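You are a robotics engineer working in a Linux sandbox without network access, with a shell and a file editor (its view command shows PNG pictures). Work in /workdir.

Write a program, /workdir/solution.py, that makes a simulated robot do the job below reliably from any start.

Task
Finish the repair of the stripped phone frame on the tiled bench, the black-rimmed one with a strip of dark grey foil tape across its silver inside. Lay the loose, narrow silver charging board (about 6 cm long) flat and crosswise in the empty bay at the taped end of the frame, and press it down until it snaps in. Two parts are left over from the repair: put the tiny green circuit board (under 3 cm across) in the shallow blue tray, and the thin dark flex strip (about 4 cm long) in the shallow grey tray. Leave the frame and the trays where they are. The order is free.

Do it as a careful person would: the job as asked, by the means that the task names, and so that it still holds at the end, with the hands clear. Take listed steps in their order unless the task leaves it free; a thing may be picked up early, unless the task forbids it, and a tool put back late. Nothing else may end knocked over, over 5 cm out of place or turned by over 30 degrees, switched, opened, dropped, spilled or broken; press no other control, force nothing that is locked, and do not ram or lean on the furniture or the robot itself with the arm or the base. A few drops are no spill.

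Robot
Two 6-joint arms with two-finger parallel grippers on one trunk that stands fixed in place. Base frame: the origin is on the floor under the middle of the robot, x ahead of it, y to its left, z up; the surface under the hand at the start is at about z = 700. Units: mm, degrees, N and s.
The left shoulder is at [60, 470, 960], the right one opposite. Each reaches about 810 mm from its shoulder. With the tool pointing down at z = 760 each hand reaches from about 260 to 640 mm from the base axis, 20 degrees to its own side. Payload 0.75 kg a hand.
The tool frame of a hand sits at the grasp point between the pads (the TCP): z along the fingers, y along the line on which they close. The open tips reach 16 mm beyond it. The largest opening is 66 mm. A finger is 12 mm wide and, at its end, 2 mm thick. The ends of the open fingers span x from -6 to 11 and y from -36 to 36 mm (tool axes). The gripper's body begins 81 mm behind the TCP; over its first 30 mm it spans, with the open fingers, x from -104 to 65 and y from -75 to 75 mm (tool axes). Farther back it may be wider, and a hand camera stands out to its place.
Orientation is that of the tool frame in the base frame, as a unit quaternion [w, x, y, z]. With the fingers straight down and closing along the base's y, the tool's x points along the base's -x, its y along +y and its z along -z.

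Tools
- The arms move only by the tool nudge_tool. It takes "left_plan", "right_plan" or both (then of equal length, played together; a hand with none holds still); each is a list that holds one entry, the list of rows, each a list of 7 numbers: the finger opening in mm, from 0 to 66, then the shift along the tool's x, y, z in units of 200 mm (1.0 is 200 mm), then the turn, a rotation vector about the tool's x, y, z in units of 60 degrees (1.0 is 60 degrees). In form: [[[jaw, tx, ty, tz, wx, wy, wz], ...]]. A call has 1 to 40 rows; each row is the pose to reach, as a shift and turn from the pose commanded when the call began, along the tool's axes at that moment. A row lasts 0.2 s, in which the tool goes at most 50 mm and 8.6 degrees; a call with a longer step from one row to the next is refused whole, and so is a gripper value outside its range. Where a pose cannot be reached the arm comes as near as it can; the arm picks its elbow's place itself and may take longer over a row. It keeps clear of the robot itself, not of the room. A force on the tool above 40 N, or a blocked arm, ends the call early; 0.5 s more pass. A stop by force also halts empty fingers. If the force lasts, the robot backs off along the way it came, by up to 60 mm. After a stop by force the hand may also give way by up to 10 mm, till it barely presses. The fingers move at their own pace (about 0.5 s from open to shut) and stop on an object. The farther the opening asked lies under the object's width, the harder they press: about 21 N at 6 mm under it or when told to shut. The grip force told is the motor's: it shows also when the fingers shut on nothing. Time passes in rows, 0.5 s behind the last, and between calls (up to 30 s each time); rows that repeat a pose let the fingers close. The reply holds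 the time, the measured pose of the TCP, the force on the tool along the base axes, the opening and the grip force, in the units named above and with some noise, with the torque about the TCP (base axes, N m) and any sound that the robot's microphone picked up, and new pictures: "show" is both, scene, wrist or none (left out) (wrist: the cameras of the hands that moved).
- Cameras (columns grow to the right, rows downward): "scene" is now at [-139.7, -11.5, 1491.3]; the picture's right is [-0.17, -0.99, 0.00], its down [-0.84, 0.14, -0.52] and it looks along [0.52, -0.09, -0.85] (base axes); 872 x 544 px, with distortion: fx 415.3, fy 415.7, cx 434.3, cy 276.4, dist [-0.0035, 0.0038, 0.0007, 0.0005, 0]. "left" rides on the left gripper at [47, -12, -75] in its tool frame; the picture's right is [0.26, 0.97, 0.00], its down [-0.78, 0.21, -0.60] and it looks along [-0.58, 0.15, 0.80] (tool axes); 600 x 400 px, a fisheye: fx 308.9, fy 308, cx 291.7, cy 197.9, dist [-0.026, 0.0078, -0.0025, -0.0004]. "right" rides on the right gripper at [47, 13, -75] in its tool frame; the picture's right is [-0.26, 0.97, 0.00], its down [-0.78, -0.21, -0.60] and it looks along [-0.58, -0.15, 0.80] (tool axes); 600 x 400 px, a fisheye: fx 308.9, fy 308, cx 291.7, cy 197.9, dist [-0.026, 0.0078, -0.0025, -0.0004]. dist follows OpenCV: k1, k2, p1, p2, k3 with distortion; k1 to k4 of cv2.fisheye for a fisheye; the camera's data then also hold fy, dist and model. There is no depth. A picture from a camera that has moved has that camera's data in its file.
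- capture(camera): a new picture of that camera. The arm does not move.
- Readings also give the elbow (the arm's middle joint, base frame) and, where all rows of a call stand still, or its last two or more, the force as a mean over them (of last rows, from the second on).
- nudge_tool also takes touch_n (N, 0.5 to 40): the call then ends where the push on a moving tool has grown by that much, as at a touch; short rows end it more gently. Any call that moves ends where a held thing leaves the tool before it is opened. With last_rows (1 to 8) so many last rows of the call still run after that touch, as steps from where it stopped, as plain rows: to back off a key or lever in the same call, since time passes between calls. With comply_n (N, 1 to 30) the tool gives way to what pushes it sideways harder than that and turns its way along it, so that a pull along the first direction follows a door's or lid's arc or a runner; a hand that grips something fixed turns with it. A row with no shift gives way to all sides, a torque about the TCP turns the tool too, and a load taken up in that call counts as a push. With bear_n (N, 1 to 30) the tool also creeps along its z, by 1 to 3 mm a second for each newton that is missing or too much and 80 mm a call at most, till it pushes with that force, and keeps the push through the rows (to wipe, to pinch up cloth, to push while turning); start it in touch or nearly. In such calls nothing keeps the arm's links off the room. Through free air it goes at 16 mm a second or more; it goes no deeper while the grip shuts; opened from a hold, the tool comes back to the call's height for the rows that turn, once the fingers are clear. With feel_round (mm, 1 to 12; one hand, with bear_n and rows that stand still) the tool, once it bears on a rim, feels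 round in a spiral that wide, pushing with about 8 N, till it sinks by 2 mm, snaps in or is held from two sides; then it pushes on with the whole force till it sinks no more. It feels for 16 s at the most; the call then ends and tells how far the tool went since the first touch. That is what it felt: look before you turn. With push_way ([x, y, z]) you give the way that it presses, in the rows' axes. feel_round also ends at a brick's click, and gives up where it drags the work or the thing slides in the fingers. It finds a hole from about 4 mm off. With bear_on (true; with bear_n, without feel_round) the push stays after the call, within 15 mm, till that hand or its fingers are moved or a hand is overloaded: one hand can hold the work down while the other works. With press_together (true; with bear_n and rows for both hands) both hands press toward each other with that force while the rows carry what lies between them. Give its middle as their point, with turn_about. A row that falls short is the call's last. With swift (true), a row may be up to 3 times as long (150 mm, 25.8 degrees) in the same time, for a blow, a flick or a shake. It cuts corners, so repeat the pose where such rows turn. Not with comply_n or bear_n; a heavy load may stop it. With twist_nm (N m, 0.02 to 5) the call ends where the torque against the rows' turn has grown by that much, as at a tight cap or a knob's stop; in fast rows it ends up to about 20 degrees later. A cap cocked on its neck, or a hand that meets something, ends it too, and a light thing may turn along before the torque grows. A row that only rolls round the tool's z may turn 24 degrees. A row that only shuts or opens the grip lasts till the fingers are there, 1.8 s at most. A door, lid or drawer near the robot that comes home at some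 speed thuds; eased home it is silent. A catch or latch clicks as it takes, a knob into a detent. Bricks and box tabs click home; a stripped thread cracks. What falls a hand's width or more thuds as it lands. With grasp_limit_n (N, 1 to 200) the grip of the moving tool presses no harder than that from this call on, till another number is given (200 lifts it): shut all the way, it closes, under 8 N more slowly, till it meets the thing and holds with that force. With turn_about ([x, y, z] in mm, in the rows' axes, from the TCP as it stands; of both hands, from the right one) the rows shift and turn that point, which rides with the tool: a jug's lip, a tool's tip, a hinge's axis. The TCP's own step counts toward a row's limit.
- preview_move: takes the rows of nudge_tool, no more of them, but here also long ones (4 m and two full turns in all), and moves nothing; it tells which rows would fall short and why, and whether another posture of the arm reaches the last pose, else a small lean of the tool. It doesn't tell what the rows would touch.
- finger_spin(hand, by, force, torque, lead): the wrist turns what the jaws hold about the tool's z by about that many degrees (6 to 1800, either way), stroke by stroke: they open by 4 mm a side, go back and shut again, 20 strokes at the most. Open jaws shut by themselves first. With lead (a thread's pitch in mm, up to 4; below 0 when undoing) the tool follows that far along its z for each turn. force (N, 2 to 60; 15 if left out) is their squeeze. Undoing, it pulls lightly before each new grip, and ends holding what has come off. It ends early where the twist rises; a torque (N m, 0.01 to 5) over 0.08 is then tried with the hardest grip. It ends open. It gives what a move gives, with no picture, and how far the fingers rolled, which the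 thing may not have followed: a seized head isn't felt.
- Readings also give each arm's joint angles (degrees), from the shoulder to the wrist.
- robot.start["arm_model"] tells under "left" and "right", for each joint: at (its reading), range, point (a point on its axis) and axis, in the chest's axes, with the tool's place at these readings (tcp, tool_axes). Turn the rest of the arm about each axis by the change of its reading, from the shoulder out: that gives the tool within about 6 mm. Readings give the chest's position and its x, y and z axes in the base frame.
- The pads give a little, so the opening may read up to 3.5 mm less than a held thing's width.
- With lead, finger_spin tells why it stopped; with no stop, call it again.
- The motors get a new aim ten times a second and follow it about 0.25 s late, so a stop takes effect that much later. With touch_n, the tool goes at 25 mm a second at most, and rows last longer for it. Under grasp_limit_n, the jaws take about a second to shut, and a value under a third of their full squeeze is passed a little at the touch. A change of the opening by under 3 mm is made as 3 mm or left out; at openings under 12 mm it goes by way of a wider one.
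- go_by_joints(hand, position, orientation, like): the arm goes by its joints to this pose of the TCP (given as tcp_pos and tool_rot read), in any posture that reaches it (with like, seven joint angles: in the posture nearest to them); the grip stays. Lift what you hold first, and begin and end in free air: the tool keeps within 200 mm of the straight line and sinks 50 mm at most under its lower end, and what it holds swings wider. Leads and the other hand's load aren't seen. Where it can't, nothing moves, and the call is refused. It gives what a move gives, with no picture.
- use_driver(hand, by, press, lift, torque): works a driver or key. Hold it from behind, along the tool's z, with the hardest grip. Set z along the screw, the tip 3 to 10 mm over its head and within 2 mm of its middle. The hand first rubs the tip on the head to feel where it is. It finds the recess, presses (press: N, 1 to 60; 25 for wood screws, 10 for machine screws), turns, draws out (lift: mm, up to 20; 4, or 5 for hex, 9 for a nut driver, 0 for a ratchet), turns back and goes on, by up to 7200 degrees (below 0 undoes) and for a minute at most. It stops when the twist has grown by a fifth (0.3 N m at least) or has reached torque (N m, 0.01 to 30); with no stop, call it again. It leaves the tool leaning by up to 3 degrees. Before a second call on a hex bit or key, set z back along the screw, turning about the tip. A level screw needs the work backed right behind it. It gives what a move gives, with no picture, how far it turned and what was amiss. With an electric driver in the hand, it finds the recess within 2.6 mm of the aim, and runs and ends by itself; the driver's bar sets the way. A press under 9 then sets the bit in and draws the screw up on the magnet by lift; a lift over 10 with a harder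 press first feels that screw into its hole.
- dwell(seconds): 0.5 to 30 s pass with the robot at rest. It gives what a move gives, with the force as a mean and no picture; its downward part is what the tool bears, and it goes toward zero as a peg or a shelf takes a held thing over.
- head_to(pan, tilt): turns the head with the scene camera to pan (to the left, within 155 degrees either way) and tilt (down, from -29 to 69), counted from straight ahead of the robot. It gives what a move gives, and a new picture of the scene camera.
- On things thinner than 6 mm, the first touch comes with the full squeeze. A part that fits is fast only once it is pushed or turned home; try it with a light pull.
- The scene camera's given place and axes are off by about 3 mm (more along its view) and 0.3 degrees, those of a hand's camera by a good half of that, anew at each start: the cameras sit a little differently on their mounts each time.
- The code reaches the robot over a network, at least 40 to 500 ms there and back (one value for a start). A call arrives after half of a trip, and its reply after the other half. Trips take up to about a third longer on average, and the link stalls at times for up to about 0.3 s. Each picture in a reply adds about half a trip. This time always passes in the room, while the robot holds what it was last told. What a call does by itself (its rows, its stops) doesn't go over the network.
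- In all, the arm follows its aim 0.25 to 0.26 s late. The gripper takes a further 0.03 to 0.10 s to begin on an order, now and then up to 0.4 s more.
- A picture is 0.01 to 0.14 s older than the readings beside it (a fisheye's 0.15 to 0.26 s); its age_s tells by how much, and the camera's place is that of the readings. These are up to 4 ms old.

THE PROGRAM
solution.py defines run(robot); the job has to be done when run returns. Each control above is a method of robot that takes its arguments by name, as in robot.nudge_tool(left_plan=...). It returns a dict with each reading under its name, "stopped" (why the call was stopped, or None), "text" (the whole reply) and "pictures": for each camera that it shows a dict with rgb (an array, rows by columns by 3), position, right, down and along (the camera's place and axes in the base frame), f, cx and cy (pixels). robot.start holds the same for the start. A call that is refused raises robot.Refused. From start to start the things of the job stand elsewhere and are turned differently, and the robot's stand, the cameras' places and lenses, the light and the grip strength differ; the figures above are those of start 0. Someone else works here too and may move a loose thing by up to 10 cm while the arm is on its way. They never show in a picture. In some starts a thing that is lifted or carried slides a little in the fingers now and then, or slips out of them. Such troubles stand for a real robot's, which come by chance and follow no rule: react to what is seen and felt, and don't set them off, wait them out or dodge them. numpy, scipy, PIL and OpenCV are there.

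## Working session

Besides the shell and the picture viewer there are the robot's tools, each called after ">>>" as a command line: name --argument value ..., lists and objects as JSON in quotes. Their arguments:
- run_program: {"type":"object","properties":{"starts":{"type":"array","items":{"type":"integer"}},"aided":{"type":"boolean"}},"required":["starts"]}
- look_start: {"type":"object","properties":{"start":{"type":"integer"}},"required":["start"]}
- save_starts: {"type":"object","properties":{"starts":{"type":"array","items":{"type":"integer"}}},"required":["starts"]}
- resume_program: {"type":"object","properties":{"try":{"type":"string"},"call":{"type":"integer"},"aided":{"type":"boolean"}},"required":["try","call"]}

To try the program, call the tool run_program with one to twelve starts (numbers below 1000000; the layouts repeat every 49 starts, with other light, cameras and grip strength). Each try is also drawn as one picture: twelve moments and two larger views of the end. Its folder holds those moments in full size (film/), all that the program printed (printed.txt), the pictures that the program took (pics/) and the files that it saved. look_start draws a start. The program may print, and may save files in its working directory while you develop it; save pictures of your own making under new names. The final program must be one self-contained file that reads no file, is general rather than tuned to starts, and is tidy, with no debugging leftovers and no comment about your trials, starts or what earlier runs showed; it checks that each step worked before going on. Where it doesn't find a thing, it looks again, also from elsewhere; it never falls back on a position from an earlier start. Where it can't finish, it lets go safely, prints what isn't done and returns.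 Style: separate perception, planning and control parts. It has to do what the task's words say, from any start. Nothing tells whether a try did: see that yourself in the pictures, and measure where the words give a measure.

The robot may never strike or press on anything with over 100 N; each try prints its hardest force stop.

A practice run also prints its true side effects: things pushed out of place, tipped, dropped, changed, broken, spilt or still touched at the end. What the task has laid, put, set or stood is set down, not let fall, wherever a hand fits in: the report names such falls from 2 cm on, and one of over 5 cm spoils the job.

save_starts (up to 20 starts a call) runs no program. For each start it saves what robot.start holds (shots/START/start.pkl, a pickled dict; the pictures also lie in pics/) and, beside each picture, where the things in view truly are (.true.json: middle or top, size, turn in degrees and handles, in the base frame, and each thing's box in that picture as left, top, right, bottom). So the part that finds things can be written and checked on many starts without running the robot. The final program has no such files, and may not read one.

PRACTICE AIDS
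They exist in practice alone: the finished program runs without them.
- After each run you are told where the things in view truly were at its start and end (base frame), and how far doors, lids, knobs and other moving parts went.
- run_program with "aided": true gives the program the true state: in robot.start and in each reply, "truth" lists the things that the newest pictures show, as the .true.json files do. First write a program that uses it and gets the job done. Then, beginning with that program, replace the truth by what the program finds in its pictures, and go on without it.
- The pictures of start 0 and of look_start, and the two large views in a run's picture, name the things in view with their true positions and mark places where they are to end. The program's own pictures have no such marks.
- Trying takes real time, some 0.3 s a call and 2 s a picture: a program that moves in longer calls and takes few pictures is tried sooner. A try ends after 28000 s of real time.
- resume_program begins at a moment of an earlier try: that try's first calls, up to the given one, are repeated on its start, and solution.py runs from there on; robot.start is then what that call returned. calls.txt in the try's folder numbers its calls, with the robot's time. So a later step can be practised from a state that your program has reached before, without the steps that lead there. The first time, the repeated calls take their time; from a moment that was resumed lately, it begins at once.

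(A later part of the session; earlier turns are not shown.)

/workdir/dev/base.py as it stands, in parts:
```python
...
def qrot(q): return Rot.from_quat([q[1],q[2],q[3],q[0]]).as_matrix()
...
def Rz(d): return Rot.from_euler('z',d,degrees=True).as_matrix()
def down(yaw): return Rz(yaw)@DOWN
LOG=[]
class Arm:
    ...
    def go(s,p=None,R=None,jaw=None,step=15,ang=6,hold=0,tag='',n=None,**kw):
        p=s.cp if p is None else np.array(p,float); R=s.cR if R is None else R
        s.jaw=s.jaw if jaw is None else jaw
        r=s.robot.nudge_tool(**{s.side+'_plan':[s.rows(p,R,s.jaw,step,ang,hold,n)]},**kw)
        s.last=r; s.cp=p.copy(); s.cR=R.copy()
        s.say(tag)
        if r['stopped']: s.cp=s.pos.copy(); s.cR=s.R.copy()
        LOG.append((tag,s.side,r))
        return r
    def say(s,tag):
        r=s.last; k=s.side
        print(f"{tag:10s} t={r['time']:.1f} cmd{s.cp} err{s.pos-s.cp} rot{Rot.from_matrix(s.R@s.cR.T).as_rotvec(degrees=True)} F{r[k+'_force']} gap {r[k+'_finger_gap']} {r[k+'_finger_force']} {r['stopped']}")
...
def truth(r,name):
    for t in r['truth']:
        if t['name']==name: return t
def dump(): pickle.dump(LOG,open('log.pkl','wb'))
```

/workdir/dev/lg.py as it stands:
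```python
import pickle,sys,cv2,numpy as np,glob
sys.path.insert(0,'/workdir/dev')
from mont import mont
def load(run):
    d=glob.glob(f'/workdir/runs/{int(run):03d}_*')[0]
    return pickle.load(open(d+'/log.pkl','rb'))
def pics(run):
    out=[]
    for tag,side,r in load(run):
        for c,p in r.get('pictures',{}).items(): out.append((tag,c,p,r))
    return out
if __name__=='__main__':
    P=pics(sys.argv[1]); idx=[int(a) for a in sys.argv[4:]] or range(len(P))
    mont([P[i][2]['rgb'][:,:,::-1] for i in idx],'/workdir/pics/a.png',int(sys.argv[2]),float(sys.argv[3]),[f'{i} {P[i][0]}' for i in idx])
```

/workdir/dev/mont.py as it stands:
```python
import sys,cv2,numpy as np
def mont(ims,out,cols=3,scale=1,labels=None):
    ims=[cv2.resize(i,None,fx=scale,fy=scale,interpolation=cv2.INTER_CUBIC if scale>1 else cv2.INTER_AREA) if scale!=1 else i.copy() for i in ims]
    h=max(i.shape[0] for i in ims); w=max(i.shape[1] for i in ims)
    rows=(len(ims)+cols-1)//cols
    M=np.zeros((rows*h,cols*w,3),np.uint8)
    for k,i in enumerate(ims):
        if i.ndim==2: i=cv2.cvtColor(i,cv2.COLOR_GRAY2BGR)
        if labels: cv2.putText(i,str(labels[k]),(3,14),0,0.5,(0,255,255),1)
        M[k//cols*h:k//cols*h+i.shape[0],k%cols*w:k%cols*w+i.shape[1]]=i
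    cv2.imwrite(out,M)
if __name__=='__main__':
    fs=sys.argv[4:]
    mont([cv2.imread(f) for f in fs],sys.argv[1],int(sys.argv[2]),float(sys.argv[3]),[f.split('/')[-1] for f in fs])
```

View /workdir/pics/a.png

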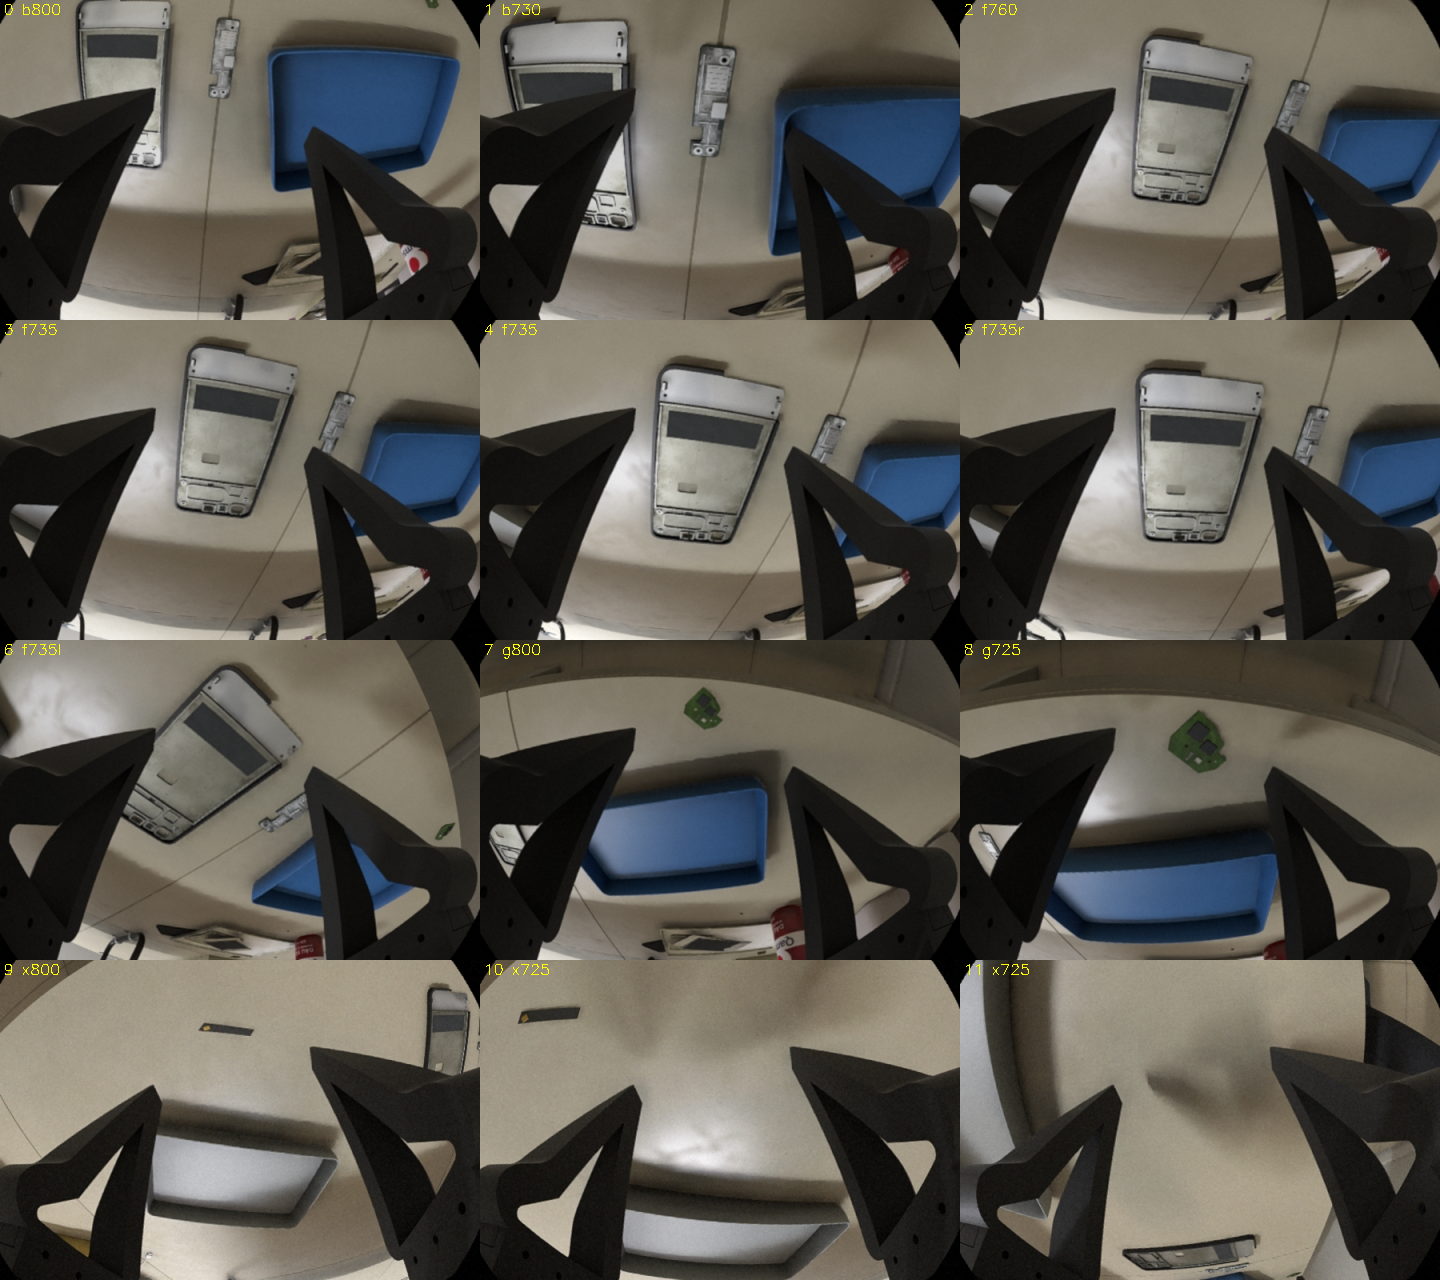

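```bash
cd /workdir; cat > dev/kin.py <<'E'
class Kin:
    J=[0,1,3,4,5,6]
    def __init__(s,start,side):
        m=start['arm_model'][side]
        c=np.array(start['chest position']); A=np.array(start['chest axes']).T
        s.q0=np.array(m['at'])[s.J]
        s.pt=np.array(m['point'])[s.J]@A.T+c
        ax=np.array(m['axis'])[s.J]@A.T; s.ax=ax/np.linalg.norm(ax,axis=1)[:,None]
        s.p0=A@np.array(m['tcp'])+c
        s.R0=Rot.from_matrix(A@np.array(m['tool_axes']).T).as_matrix()
        s.lim=np.array(m['range'])[s.J]
    def fk(s,q,jac=False):
        R=np.eye(3); t=np.zeros(3); axs=[]; pts=[]
        for a,p,d in zip(s.ax,s.pt,np.radians(q-s.q0)):
            axs.append(R@a); pts.append(R@p+t)
            Ri=Rot.from_rotvec(a*d).as_matrix()
            t=t+R@(p-Ri@p); R=R@Ri
        p=R@s.p0+t; Rt=R@s.R0
        if not jac: return p,Rt
        axs=np.array(axs); pts=np.array(pts)
        return p,Rt,np.vstack([np.radians(np.cross(axs,p-pts).T),axs.T])
    def ik(s,p,R,q):
        q=np.array(q,float)
        for _ in range(50):
            pp,RR,Jm=s.fk(q,True)
            e=np.r_[p-pp,Rot.from_matrix(R@RR.T).as_rotvec(degrees=True)]
            if np.abs(e).max()<1e-4: break
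            d=np.linalg.solve(Jm.T@Jm+1e-4*np.eye(6),Jm.T@e)
            q+=d*min(1,15/np.abs(d).max())
        return q
E
cat > dev/t.py <<'E'
import sys; sys.path.insert(0,'dev')
exec(open('dev/base.py').read()); exec(open('dev/kin.py').read())
from lg import *
st=pickle.load(open('shots/0/start.pkl','rb'))
for run in (2,3):
  for tag,side,r in load(run):
    K=Kin(st,side); q=np.array(r[side+'_joint angles'])[K.J]
    p,R=K.fk(q); print(tag,q,p-r[side+'_tcp_pos'],Rot.from_matrix(R@qrot(r[side+'_tool_rot']).T).as_rotvec(degrees=True), r.get(side+'_mean force'), r[side+'_moment'])
E
python3 dev/t.py
```

```text
b800 [43.6 53.9 52.7  0.  73.2 43.4] [-0.32 -0.44 -0.12] [-0.02  0.04 -0.05] [-18.15, 16.18, 2.14] [0.06, 0.07, 0.04]
b745 [43.6 59.1 52.7  0.  67.4 43.4] [-0.17 -0.16  0.02] [ 0.02  0.07 -0.05] [1.49, -1.52, 4.78] [0.25, 0.22, 0.02]
b745c [43.6 59.2 52.7  0.1 67.3 43.4] [ 0.3  -0.58  0.63] [-0.16 -0.1  -0.01] [-3.45, 2.63, 4.52] [0.17, 0.05, 0.03]
f780 [44.9 68.7 29.9  0.1 80.2 44.7] [-0.43 -0.38 -0.48] [ 0.    0.09 -0.03] None [-0.07, -0.08, 0.01]
f745 [49.1 60.1 56.9 -0.1 62.9 49.1] [ 0.22  0.26 -0.23] [-0.02  0.06  0.11] [18.27, -20.25, -8.48] [0.17, 0.26, 0.03]
f745r [ 49.2  59.9  57.1  -0.4  63.1 -40.4] [ 0.11 -0.09  0.09] [-0.06 -0.04 -0.07] [3.65, -4.36, -6.13] [0.19, 0.23, 0.05]
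up [49.2 54.5 57.6 -0.2 68.1 48.6] [ 0.08 -0.26  0.01] [-0.07  0.07 -0.07] None [-0.24, -0.2, -0.07]
g800 [ 32.4  20.1 123.2   0.8  35.8  31.6] [ 0.38 -0.45  0.33] [-0.07 -0.1  -0.  ] [10.77, -7.79, -7.55] [0.23, 0.28, -0.06]
g740 [ 32.4  28.6 123.1   1.1  26.3  31.4] [-0.17  0.14 -0.15] [0.01 0.02 0.02] [-8.76, 5.39, 6.4] [0.22, 0.26, -0.08]
x800 [33.7 31.7 94.6  0.3 53.1 33.5] [0.63 0.07 0.44] [ 0.08 -0.06 -0.04] [2.78, 2.45, 5.48] [-0.3, 0.35, 0.02]
x740 [33.7 39.  94.9  0.4 45.7 33.5] [-0.18 -0.04 -0.27] [ 0.    0.13 -0.02] [2.81, 1.5, 5.05] [-0.3, 0.34, 0.06]
b800 [43.7 53.6 52.9  0.1 73.3 43.5] [-0.11 -0.23  0.03] [ 0.02 -0.   -0.02] [-13.27, 11.71, 2.68] [-0.01, 0.14, 0.06]
b730 [44.1 58.9 55.7  0.  64.6 43.9] [ 0.18 -0.17  0.15] [ 0.02 -0.04 -0.05] [4.27, -3.28, 5.59] [0.33, 0.25, 0.01]
up [44.1 58.5 55.9 -0.1 67.1 43.9] [0.54 0.05 0.36] [-0.04 -0.06  0.03] None [-0.16, -0.28, -0.07]
f760 [51.  68.5 28.2 -0.1 81.7 50.8] [ 0.41  0.21 -0.24] [0.08 0.02 0.05] [-20.62, 27.13, 4.73] [0.31, 0.14, 0.02]
f735 [50.7 68.4 27.8 -0.2 80.9 50.5] [ 0.12  0.07 -0.03] [-0.05  0.03 -0.08] None [0.15, 0.27, -0.03]
f735 [51.  68.8 30.9  0.2 77.4 50.6] [ 0.23 -0.23  0.12] [-0.08 -0.    0.02] [-14.67, 19.35, 10.12] [-0.02, -0.15, -0.03]
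f735r [51.1 68.8 30.9  0.1 77.4 48.1] [ 0.47 -0.48  0.62] [-0.1  -0.12  0.04] None [0.19, 0.27, -0.01]
f735l [51.2 68.6 29.9 -0.4 78.  85. ] [ 0.06 -0.17  0.49] [ 0.04 -0.09  0.02] None [-0.11, -0.06, 0.04]
up [51.1 67.6 24.   0.  86.6 56.6] [ 0.21 -0.01  0.02] [ 0.04  0.04 -0.08] None [0.15, 0.26, -0.01]
g800 [ 36.8  22.6 113.9   0.9  44.1  36.4] [-0.02 -0.11  0.05] [ 0.09  0.01 -0.06] [11.58, -9.68, -7.04] [0.2, 0.28, 0.01]
g725 [ 36.7  32.2 114.1   1.1  32.9  36.1] [ 0.19 -0.09  0.04] [-0.04  0.02  0.13] [-9.34, 6.22, 6.44] [0.23, 0.23, -0.02]
x800 [33.8 31.4 95.   0.3 52.9 33.8] [ 0.04 -0.41 -0.19] [ 0.02 -0.03 -0.01] [3.44, 2.47, 5.34] [-0.2, 0.25, 0.0]
x725 [33.7 40.8 95.3  0.2 43.5 33.7] [ 0.24 -0.35  0.21] [-0.01  0.05  0.03] [-2.71, -1.7, 5.67] [-0.32, 0.34, 0.07]
x725 [ 33.7  41.1  95.2   0.2  43.3 -56.3] [ 0.05 -0.19  0.12] [-0.02 -0.01 -0.04] [-2.27, -1.76, 3.21] [-0.01, -0.1, 0.01]
```

```bash
cd /workdir; python3 - <<'E'
s=open('dev/base.py').read()
s=s.replace("LOG.append((tag,s.side,r))\n        return r\n    def say","r['cmd']=(p.copy(),R.copy()); LOG.append((tag,s.side,r))\n        return r\n    def say")
s=s.replace("        s.say(tag)\n","        if tag and tag[0]!='_': s.say(tag)\n")
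open('dev/base.py','w').write(s)
E
cat > dev/e1.py <<'E'
def run(robot):
    st=robot.start
    R=Arm(robot,'right')
    F=truth(st,'stripped phone frame'); f=np.array(F['centre']); yaw=F['yaw']
    bay=f+Rz(yaw)@[-64,0,0]
    R.go([bay[0],bay[1],820],down(0),hold=3,tag='f820',show='wrist')
    for y in (yaw, yaw-90, yaw-180, yaw+90):
        R.go([bay[0],bay[1],790],down(y),hold=3,tag='f790',show='wrist')
        R.go([bay[0],bay[1],728],down(y),hold=3,tag='f728',show='wrist')
        R.go([bay[0],bay[1],790],down(y),tag='_up')
    R.go([bay[0],bay[1],780],down(0),hold=3,tag='f780',show='wrist')
    p0=R.cp.copy()
    for ax in (2,0,1):
        for d in [-2]*10+[2]*20+[-2]*10:
            p=R.cp.copy(); p[ax]+=d
            R.go(p,hold=1,tag='_st%d'%ax)
    for k in range(6): R.go(hold=9,tag='_wait')
    dump()
E
cat dev/base.py dev/kin.py dev/e1.py > solution.py
```

```text
(no output)
```

>>> run_program --starts '[17]' --aided true

```text
start 17: the program ran to its end; ended at 181 s after 140 calls; force stops 0; side effects: none; picture: runs/004_start17/film.png
truly, at the start (base frame, mm): stripped phone frame middle [381.0, -132.0, 703.0], turned 69.0 degrees; small circuit board middle [302.0, 67.0, 701.0], turned 31.0 degrees; board tray top [499.0, 102.0, 702.0], turned -86.0 degrees; black flex strip middle [272.0, -223.0, 701.0], turned -119.0 degrees; scrap tray top [451.0, -376.0, 702.0], turned -166.0 degrees; grey scrap tray middle [451.0, -376.0, 712.0], turned -166.0 degrees; charging board middle [370.0, 30.0, 702.0], turned -90.0 degrees; blue board tray middle [499.0, 102.0, 712.0], turned -86.0 degrees; near board catch middle [388.0, -202.0, 703.0], slid to -0.0 (shut 0.0, open 1.0); foil tape strip middle [382.0, -173.0,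 702.0], turned 69.0 degrees; foil tape tail middle [363.0, -166.0, 702.0], turned to -0.2 degrees (shut 0.0, open 100.0); far board catch middle [329.0, -179.0, 703.0], slid to -0.0 (shut 0.0, open 1.0); foil tape tail middle [349.0, -160.0, 702.0], turned to 0.2 degrees (shut 0.0, open 100.0); narrow charger lead tip middle [593.0, -543.0, 703.0], turned 179.0 degrees; empty red can middle [566.0, 354.0, 768.0], turned -132.0 degrees; wide charger lead tip middle [659.0, -518.0, 703.0], turned 135.0 degrees
truly, at the end (base frame, mm): stripped phone frame middle [381.0, -132.0, 703.0], turned 69.0 degrees; small circuit board middle [302.0, 67.0, 701.0], turned 31.0 degrees; board tray top [499.0, 102.0, 702.0], turned -86.0 degrees; black flex strip middle [272.0, -223.0, 701.0], turned -119.0 degrees; near board catch middle [388.0, -202.0, 703.0], slid to -0.0 (shut 0.0, open 1.0); foil tape strip middle [382.0, -173.0, 702.0], turned 69.0 degrees; foil tape tail middle [363.0, -166.0, 702.0], turned to -0.2 degrees (shut 0.0, open 100.0); far board catch middle [329.0, -179.0, 703.0], slid to -0.0 (shut 0.0, open 1.0); foil tape tail middle [349.0, -160.0, 702.0], turned to 0.2 degrees (shut 0.0, open 100.0); charging board middle [370.0, 30.0, 702.0], turned -90.0 degrees; blue board tray middle [499.0, 102.0, 712.0], turned -86.0 degrees; grey scrap tray middle [451.0, -376.0, 712.0], turned -166.0 degrees; empty red can middle [566.0, 354.0, 768.0], turned -132.0 degrees; white backlight panel middle [667.0, 226.0, 713.0], turned -128.0 degrees; small ivory phone shell middle [679.0, 201.0, 709.0], turned -95.0 degrees; black phone back cover middle [709.0, 167.0, 702.0], turned -52.0 degrees
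truly, parts that move: near board catch slides from 0 (shut) to 1 (open) mm: -0 at the start, -0 to -0 on the way, -0 at the end; foil tape tail turns from 0 (shut) to 100 (open) degrees: -0.2 at the start, -0.2 to -0.2 on the way, -0.2 at the end; far board catch slides from 0 (shut) to 1 (open) mm: -0 at the start, -0 to -0 on the way, -0 at the end; foil tape tail turns from 0 (shut) to 100 (open) degrees: 0.2 at the start, 0.2 to 0.2 on the way, 0.2 at the end
f820       t=3.8 cmd[ 358.06 -191.75  820.  ] err[ 1.04 -2.45  4.  ] rot[-0.11 -0.34  0.  ] F[-5.3, -6.3, 4.4] gap 66.0 0.1 None
f790       t=7.6 cmd[ 358.06 -191.75  790.  ] err[ 2.94 -0.05  4.9 ] rot[-0.12 -0.64 -0.19] F[-1.3, -0.8, 6.0] gap 66.0 0.1 None
f728       t=10.0 cmd[ 358.06 -191.75  728.  ] err[ 2.34 -0.45  4.  ] rot[-0.22 -0.29 -0.1 ] F[-6.0, -3.8, 5.6] gap 66.0 0.1 None
f790       t=16.2 cmd[ 358.06 -191.75  790.  ] err[-0.46 -3.95 -8.9 ] rot[-1.18  0.57  0.15] F[6.2, 4.8, -7.3] gap 66.0 0.1 None
f728       t=18.5 cmd[ 358.06 -191.75  728.  ] err[ 2.24 -1.05  3.4 ] rot[-0.18 -0.32  0.27] F[-6.2, -4.8, 6.8] gap 66.0 0.1 None
f790       t=24.6 cmd[ 358.06 -191.75  790.  ] err[-0.26 -3.75 -8.7 ] rot[-1.06  0.53  0.38] F[2.5, 1.0, -7.9] gap 66.0 0.0 None
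f728       t=27.0 cmd[ 358.06 -191.75  728.  ] err[ 2.44 -0.15  4.1 ] rot[ 0.01 -0.41  0.32] F[-4.8, -3.3, 6.3] gap 66.0 0.0 None
f790       t=30.4 cmd[ 358.06 -191.75  790.  ] err[-0.36 -4.35 -9.7 ] rot[ 0.    1.36 68.54] F[5.2, 6.1, -8.5] gap 66.0 0.0 None
f728       t=32.8 cmd[ 358.06 -191.75  728.  ] err[ 3.74 -0.55  4.3 ] rot[ 0.29 -0.43 68.54] F[-1.9, -0.9, 6.3] gap 66.0 0.0 None
f780       t=35.4 cmd[ 358.06 -191.75  780.  ] err[-0.06 -5.15  0.7 ] rot[  -1.74    0.29 -133.47] F[1.7, 1.9, -7.0] gap 66.0 0.1 None
```

```bash
cd /workdir; cat > dev/t.py <<'E'
import sys; sys.path.insert(0,'dev')
exec(open('dev/base.py').read()); exec(open('dev/kin.py').read())
from lg import *
P=pics(4)
mont([P[i][2]['rgb'][20:230,150:450,::-1] for i in (2,4,6,8)],'pics/a.png',2,3)
st=pickle.load(open('shots/17/start.pkl','rb'))
for tag,side,r in load(4)[13:60:2]:
    K=Kin(st,side); q=np.array(r[side+'_joint angles'])[K.J]
    print(tag,r['cmd'][0],r[side+'_tcp_pos'],q, r[side+'_force'])
E
python3 dev/t.py
```

```text
f780 [ 358.06 -191.75  780.  ] [358.0, -196.9, 780.7] [ 42.2  29.  106.2   0.9  46.  175. ] [1.7, 1.9, -7.0]
_st2 [ 358.06 -191.75  776.  ] [358.7, -196.2, 781.0] [ 42.2  29.  106.2   1.   45.9 175. ] [1.7, 2.3, -3.2]
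_st2 [ 358.06 -191.75  772.  ] [360.4, -195.1, 781.1] [ 42.1  29.  106.2   1.   45.2 175. ] [2.1, 4.0, 0.4]
_st2 [ 358.06 -191.75  768.  ] [362.0, -193.8, 780.9] [ 42.1  29.  106.3   1.   44.6 175. ] [1.6, 0.7, 3.6]
_st2 [ 358.06 -191.75  764.  ] [362.8, -193.2, 778.8] [ 42.1  29.3 106.3   1.   44.1 175. ] [-1.2, -0.4, 4.6]
_st2 [ 358.06 -191.75  760.  ] [362.8, -193.0, 775.5] [ 42.1  29.7 106.3   1.   43.5 174.9] [-0.2, -0.3, 5.2]
_st2 [ 358.06 -191.75  764.  ] [362.4, -193.3, 775.2] [ 42.1  29.7 106.4   1.   43.6 174.9] [0.6, 1.0, -1.1]
_st2 [ 358.06 -191.75  768.  ] [360.8, -195.0, 775.2] [ 42.1  29.7 106.3   1.   44.2 174.9] [-1.4, -0.5, -3.0]
_st2 [ 358.06 -191.75  772.  ] [360.0, -195.7, 775.4] [ 42.1  29.7 106.3   1.   44.6 174.9] [2.2, 2.2, -4.8]
_st2 [ 358.06 -191.75  776.  ] [358.3, -197.4, 776.0] [ 42.1  29.7 106.3   1.   45.3 174.9] [1.2, 1.4, -7.9]
_st2 [ 358.06 -191.75  780.  ] [357.9, -197.7, 779.2] [ 42.1  29.2 106.3   1.   46.  174.9] [2.2, 2.5, -10.2]
_st2 [ 358.06 -191.75  784.  ] [358.2, -197.5, 782.9] [ 42.1  28.7 106.2   1.   46.5 174.9] [2.4, 1.7, -9.5]
_st2 [ 358.06 -191.75  788.  ] [358.2, -197.8, 787.3] [ 42.   28.1 106.2   1.   47.1 174.9] [0.8, 1.9, -9.8]
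_st2 [ 358.06 -191.75  792.  ] [357.9, -198.0, 791.0] [ 42.   27.6 106.1   1.   47.8 174.9] [0.9, 1.3, -9.6]
_st2 [ 358.06 -191.75  796.  ] [357.8, -198.0, 794.9] [ 42.   27.1 106.    1.   48.4 175. ] [0.1, 0.9, -9.1]
_st2 [ 358.06 -191.75  800.  ] [357.6, -198.2, 798.3] [ 42.   26.7 106.    1.   49.  175. ] [0.3, 0.4, -9.9]
_st2 [ 358.06 -191.75  796.  ] [358.3, -197.4, 799.4] [ 42.   26.6 105.9   1.   48.9 175. ] [1.4, 2.0, -2.1]
_st2 [ 358.06 -191.75  792.  ] [360.2, -195.8, 799.4] [ 42.   26.6 105.9   1.   48.1 174.9] [3.2, 1.5, -0.7]
_st2 [ 358.06 -191.75  788.  ] [361.8, -194.4, 799.4] [ 42.   26.6 105.9   1.   47.6 174.9] [1.4, 0.5, 2.8]
_st2 [ 358.06 -191.75  784.  ] [362.9, -193.5, 799.2] [ 42.   26.6 105.9   1.   47.1 174.9] [-1.4, -1.5, 5.0]
_st2 [ 358.06 -191.75  780.  ] [363.5, -193.0, 795.1] [ 42.   27.1 106.    1.   46.3 174.9] [0.4, 1.0, 5.3]
_st0 [ 354.06 -191.75  780.  ] [364.0, -192.5, 792.8] [ 42.   27.6 105.6   1.   46.3 175. ] [-10.2, -8.4, 2.7]
_st0 [ 350.06 -191.75  780.  ] [367.6, -189.1, 793.0] [ 42.   28.3 104.4   1.   46.9 175. ] [-9.9, -9.9, 2.6]
_st0 [ 346.06 -191.75  780.  ] [370.1, -186.4, 792.9] [ 42.1  28.9 103.3   1.   47.5 175. ] [-10.4, -9.4, 1.4]
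```

View /workdir/pics/a.png

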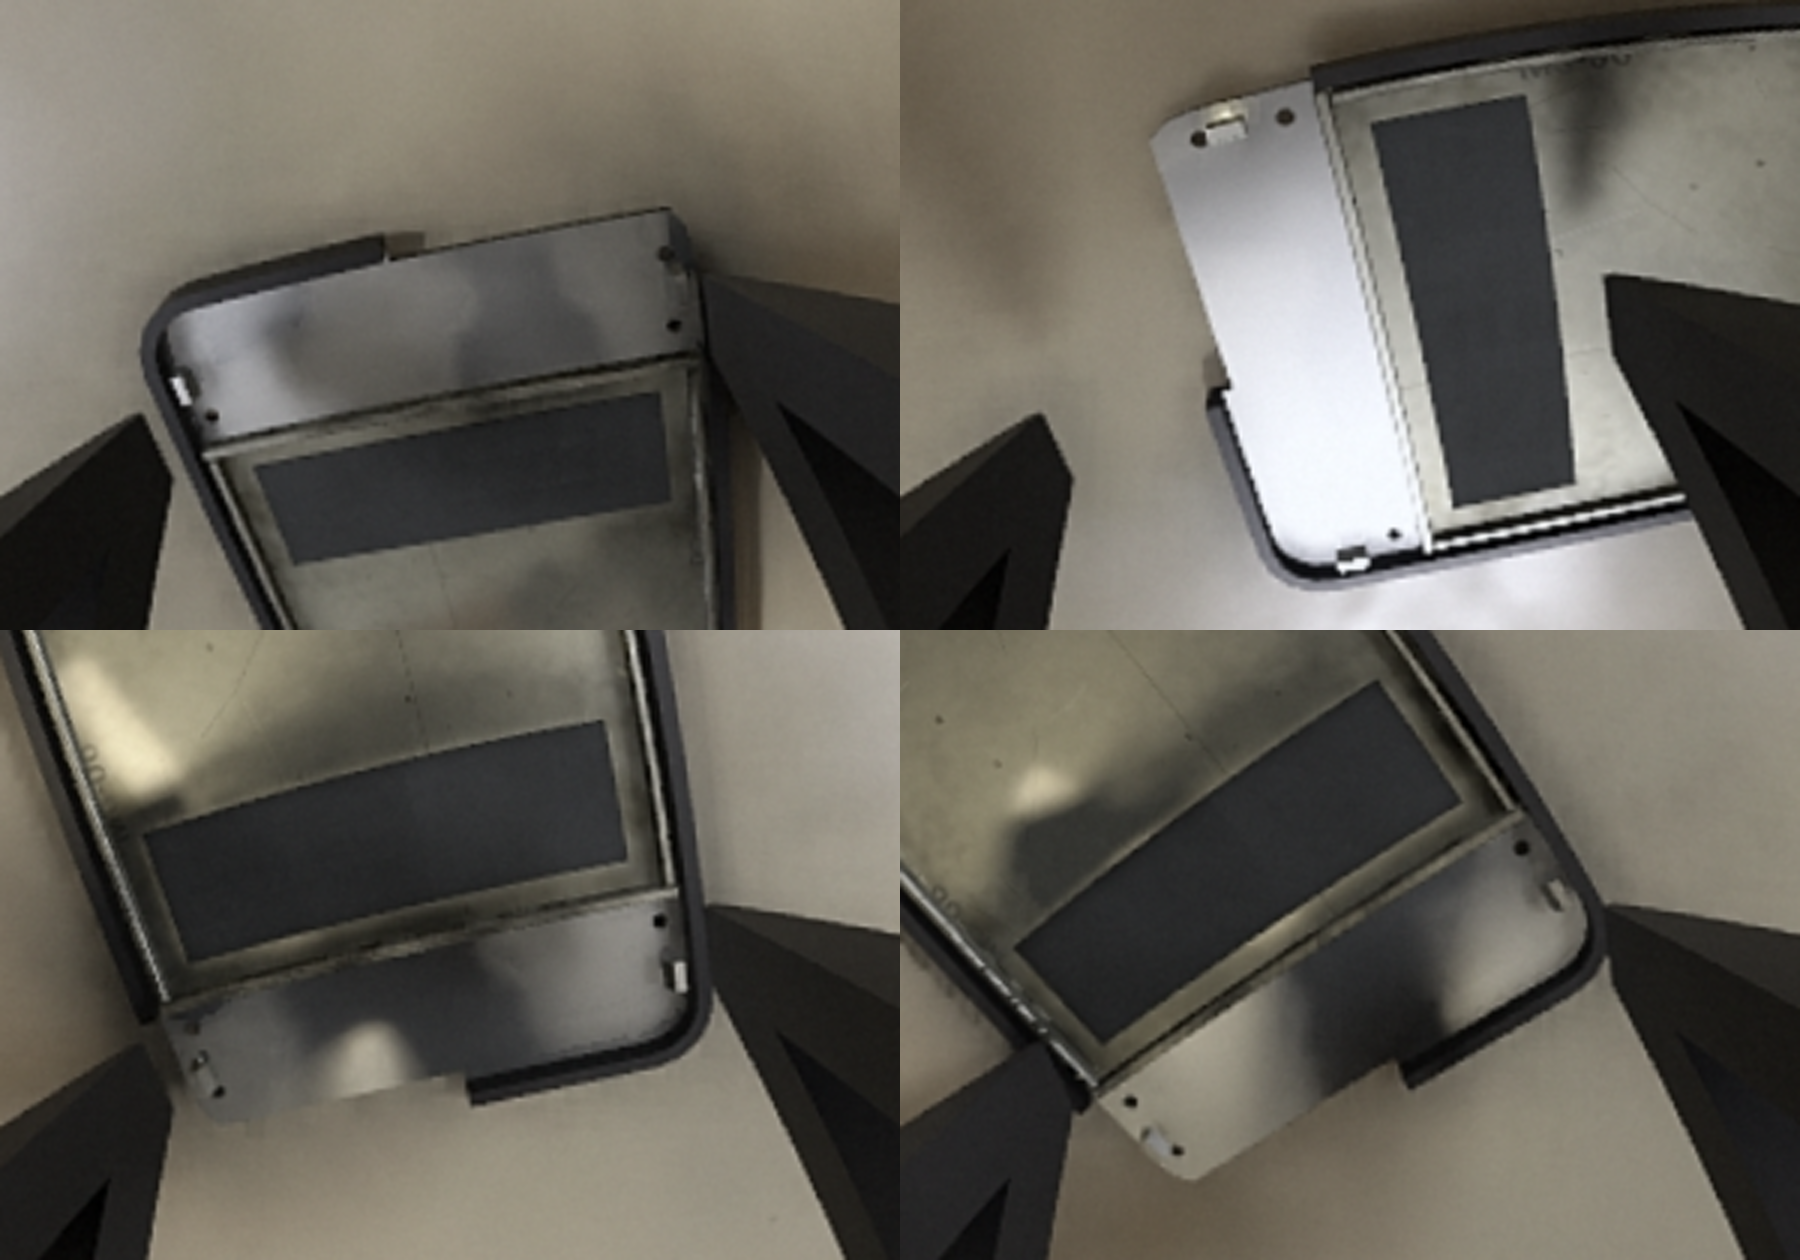

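```bash
cd /workdir; cat > dev/cam.py <<'E'
import cv2
class View:
    def __init__(s,p):
        s.rgb=p['rgb']; s.C=np.array(p['position'],float)
        s.R=Rot.from_matrix(np.array([p['right'],p['down'],p['along']]).T).as_matrix()
        s.f=np.array([p['f'],p['fy']]); s.c=np.array([p['cx'],p['cy']]); s.k=np.array(p['dist']); s.fish=p['model']=='fisheye'
    def pix(s,X):
        X=np.asarray(X,float); x,y,z=X[...,0],X[...,1],X[...,2]; k=s.k
        if s.fish:
            r=np.maximum(np.hypot(x,y),1e-9); t=np.arctan2(r,z); t2=t*t
            g=t*(1+t2*(k[0]+t2*(k[1]+t2*(k[2]+t2*k[3]))))/r
            u,v=x*g,y*g
        else:
            z=np.maximum(z,1e-6); x=x/z;y=y/z; r2=x*x+y*y; g=1+r2*(k[0]+r2*(k[1]+r2*k[4]))
            u=x*g+2*k[2]*x*y+k[3]*(r2+2*x*x); v=y*g+k[2]*(r2+2*y*y)+2*k[3]*x*y
        return np.stack([u,v],-1)*s.f+s.c
    def proj(s,P,C=None,R=None):
        return s.pix((np.asarray(P,float)-(s.C if C is None else C))@(s.R if R is None else R))
    def ray(s,uv):
        m=(np.asarray(uv,float)-s.c)/s.f; k=s.k
        if s.fish:
            d=np.maximum(np.linalg.norm(m,axis=-1),1e-9); t=d.copy()
            for _ in range(8):
                t2=t*t; t=d/(1+t2*(k[0]+t2*(k[1]+t2*(k[2]+t2*k[3]))))
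            return np.concatenate([m*(np.sin(t)/d)[...,None],np.cos(t)[...,None]],-1)
        X=np.concatenate([m,np.ones(m.shape[:-1]+(1,))],-1)
        for _ in range(5): X[...,:2]+=m-(s.pix(X)-s.c)/s.f
        return X/np.linalg.norm(X,axis=-1,keepdims=True)
    def hit(s,uv,z):
        d=s.ray(uv)@s.R.T
        return s.C+d*((z-s.C[2])/d[...,2])[...,None]
    def top(s,c,yaw,size,res,z):
        w,h=int(size[0]/res),int(size[1]/res)
        u,v=np.meshgrid((np.arange(w)-(w-1)/2)*res,-(np.arange(h)-(h-1)/2)*res)
        P=np.stack([u,v,0*u],-1)@Rz(yaw).T+[c[0],c[1],z]
        m=s.proj(P).astype(np.float32)
        return cv2.remap(s.rgb,m[...,0],m[...,1],cv2.INTER_CUBIC)
E
cat > dev/h.py <<'E'
import sys; sys.path.insert(0,'/workdir/dev')
for _f in ('base','kin','cam'): exec(open(f'/workdir/dev/{_f}.py').read())
from lg import *
def grid(im,size,res,step=10):
    im=np.ascontiguousarray(im); h,w=im.shape[:2]
    for x in np.arange(-200,201,step):
        for y in np.arange(-200,201,step):
            u,v=int(round(x/res+(w-1)/2)),int(round(-y/res+(h-1)/2))
            if 0<=u<w and 0<=v<h: cv2.circle(im,(u,v),2 if x or y else 4,(0,0,255),-1)
    return im
E
cat > dev/t.py <<'E'
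exec(open('dev/h.py').read())
P=pics(4)
mont([grid(View(P[i][2]).top((381,-132),69,(180,100),0.33,702)[:,:,::-1],0,0.33) for i in range(9)],'pics/a.png',3,1)
E
python3 dev/t.py
```

```text
(no output)
```

View /workdir/pics/a.png

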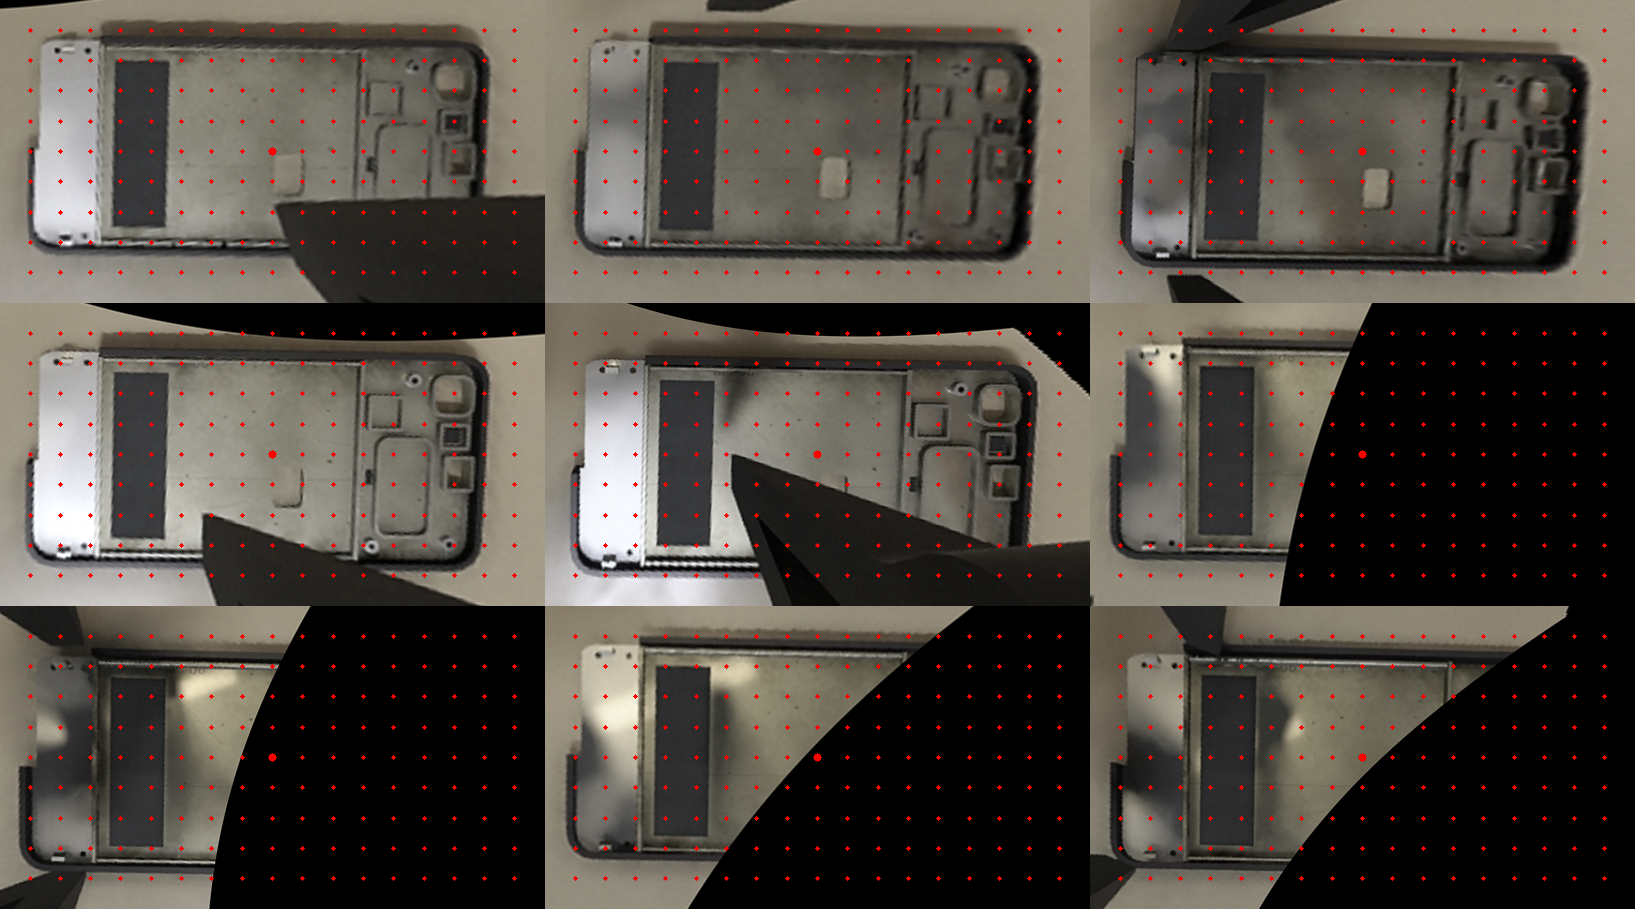

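```bash
cd /workdir; cat > dev/t.py <<'E'
exec(open('dev/h.py').read())
P=pics(4)
mont([grid(View(P[i][2]).top((381,-132),69,(170,90),0.1,702)[:,:,::-1],0,0.1) for i in (4,2)],'pics/a.png',1,1)
E
python3 dev/t.py
```

```text
(no output)
```

View /workdir/pics/a.png

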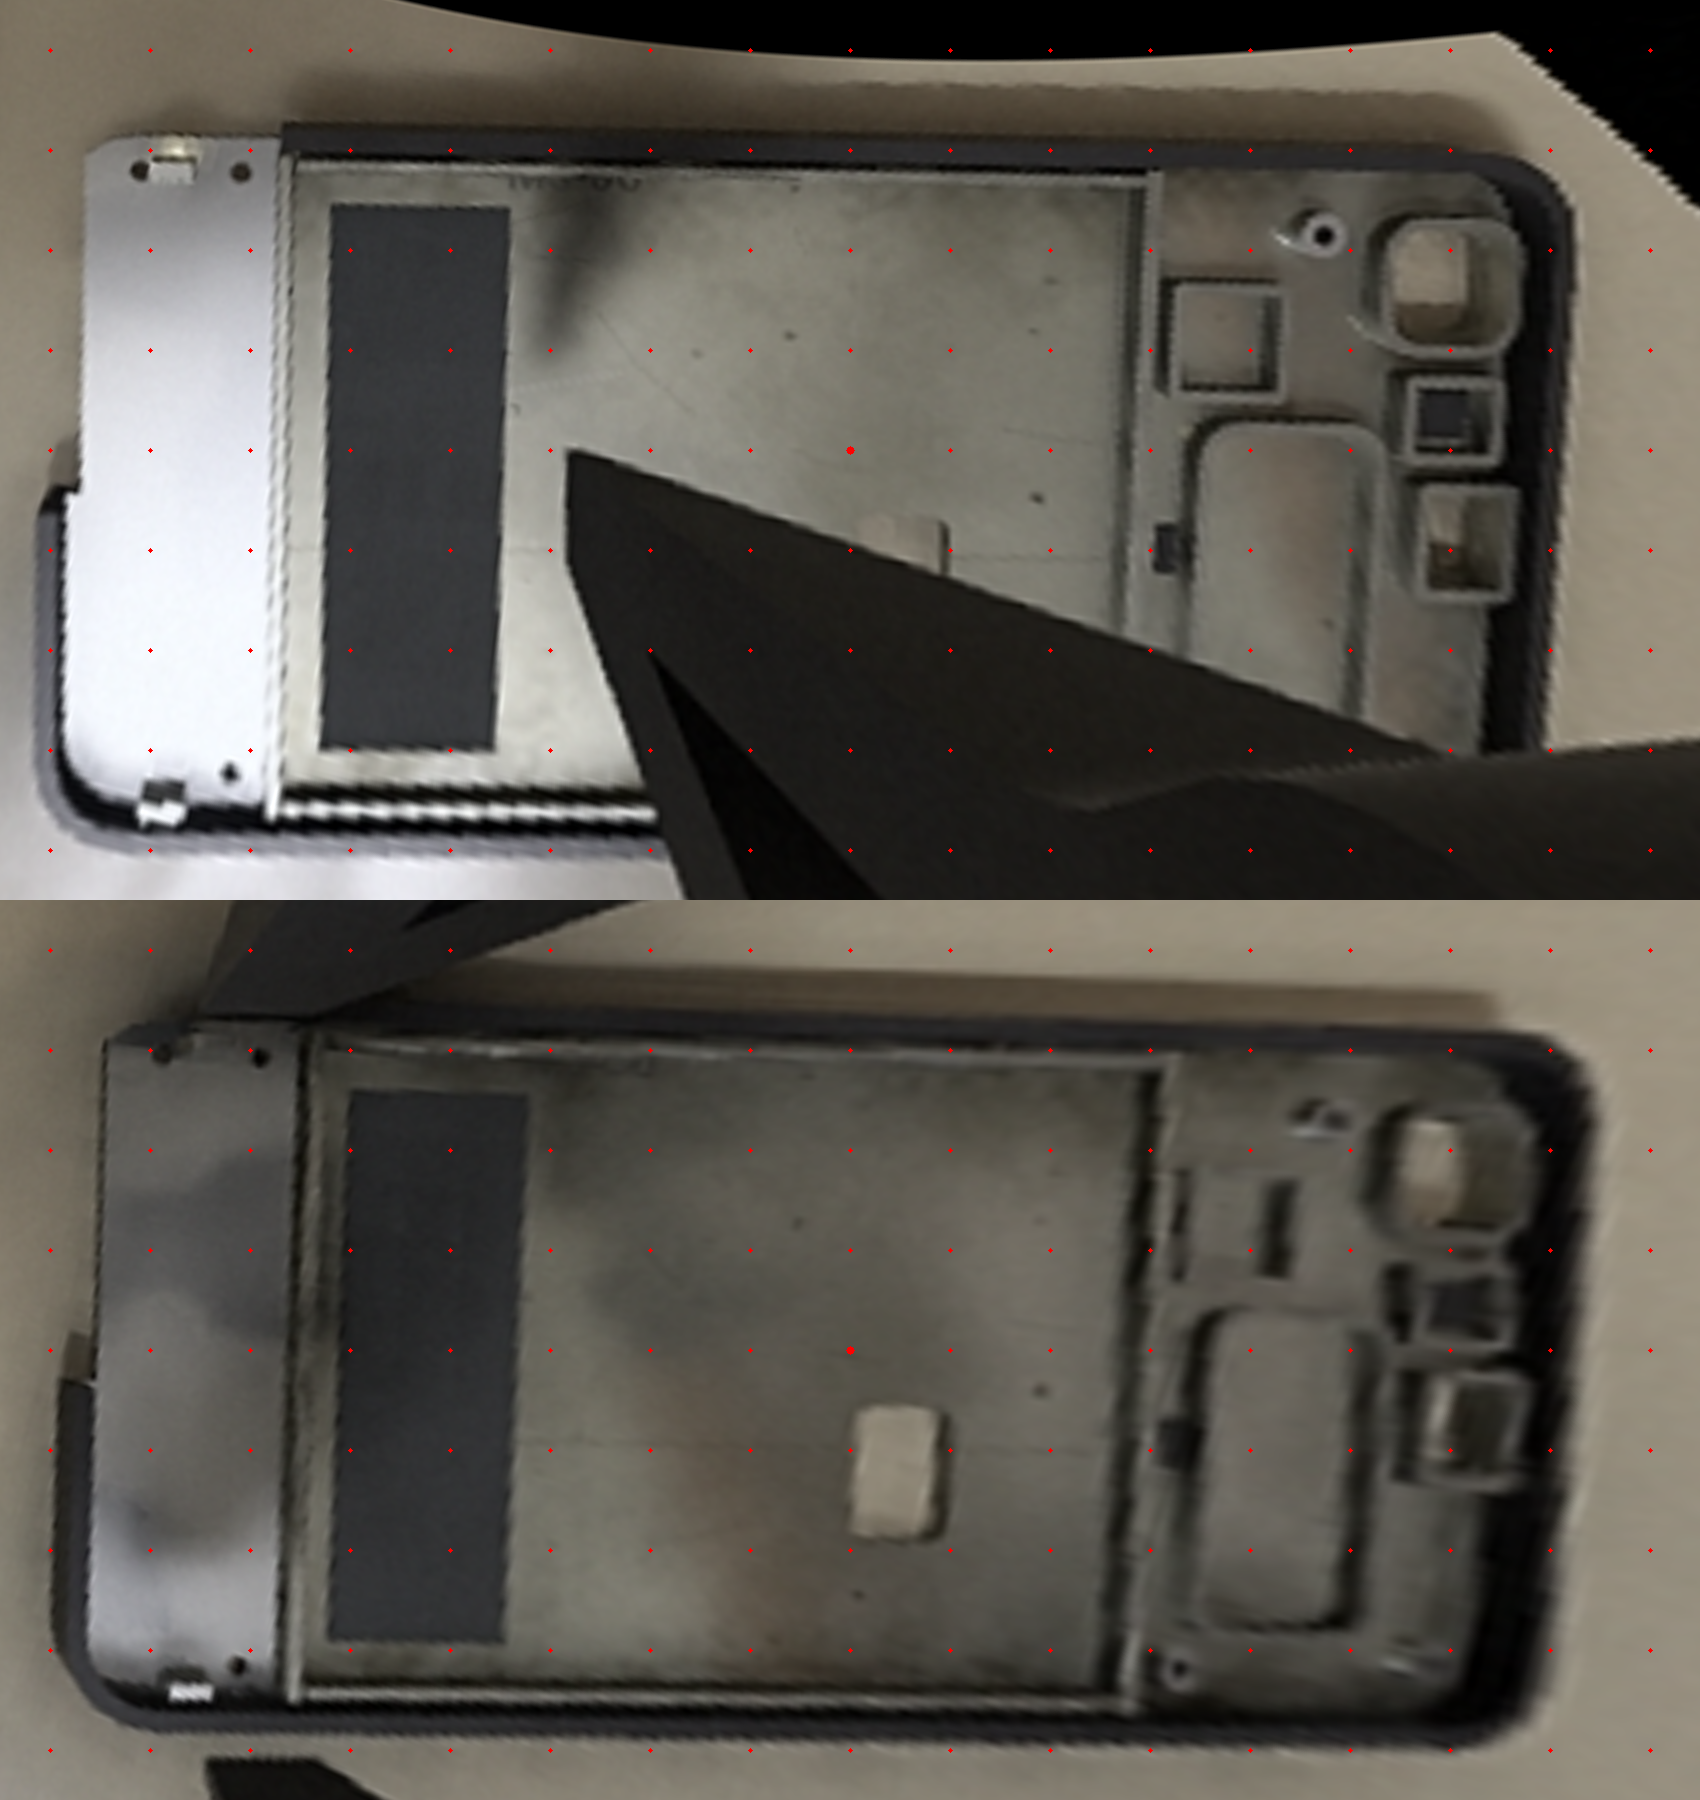

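```bash
cd /workdir; cat > dev/e1.py <<'E'
def run(robot):
    st=robot.start
    F=truth(st,'stripped phone frame'); f=np.array(F['centre']); yaw=F['yaw']
    for side,sg in (('right',-1),('left',1)):
        A=Arm(robot,side); K=Kin(st,side)
        home=A.cp.copy()
        A.go([330,sg*120,830],down(0),hold=3,tag='hover')
        for gap in (66,44,28,16,8,0):
            A.go(jaw=gap,hold=5,tag='_gap%d'%gap,show='wrist')
        A.go(jaw=66,hold=3,tag='_o')
        q0=K.ik(A.cp,A.cR,np.array(A.last[side+'_joint angles'])[K.J])
        dq=0
        for d in [0.5]*6+[-0.25]*24+[0.25]*20:
            dq+=d
            A.go(*K.fk(q0+dq*np.array([1,1,-1,1,1,1])),hold=1,tag='_st')
        A.go([330,sg*120,830],down(0),hold=3,tag='hover')
        for (dx,dy,z,y) in ((-60,sg*60,800,0),(-60,sg*60,760,0),(-20,sg*60,760,0),(-80,sg*100,780,-sg*45),(-80,sg*60,790,sg*45),(0,sg*100,790,-sg*90),(-80,sg*20,780,0)):
            A.go([f[0]+dx,f[1]+dy,z],down(y),hold=3,tag='view',show='wrist')
        A.go([330,sg*200,900],down(0),hold=0,tag='home')
    dump()
E
cat dev/base.py dev/kin.py dev/e1.py > solution.py
```

```text
(no output)
```

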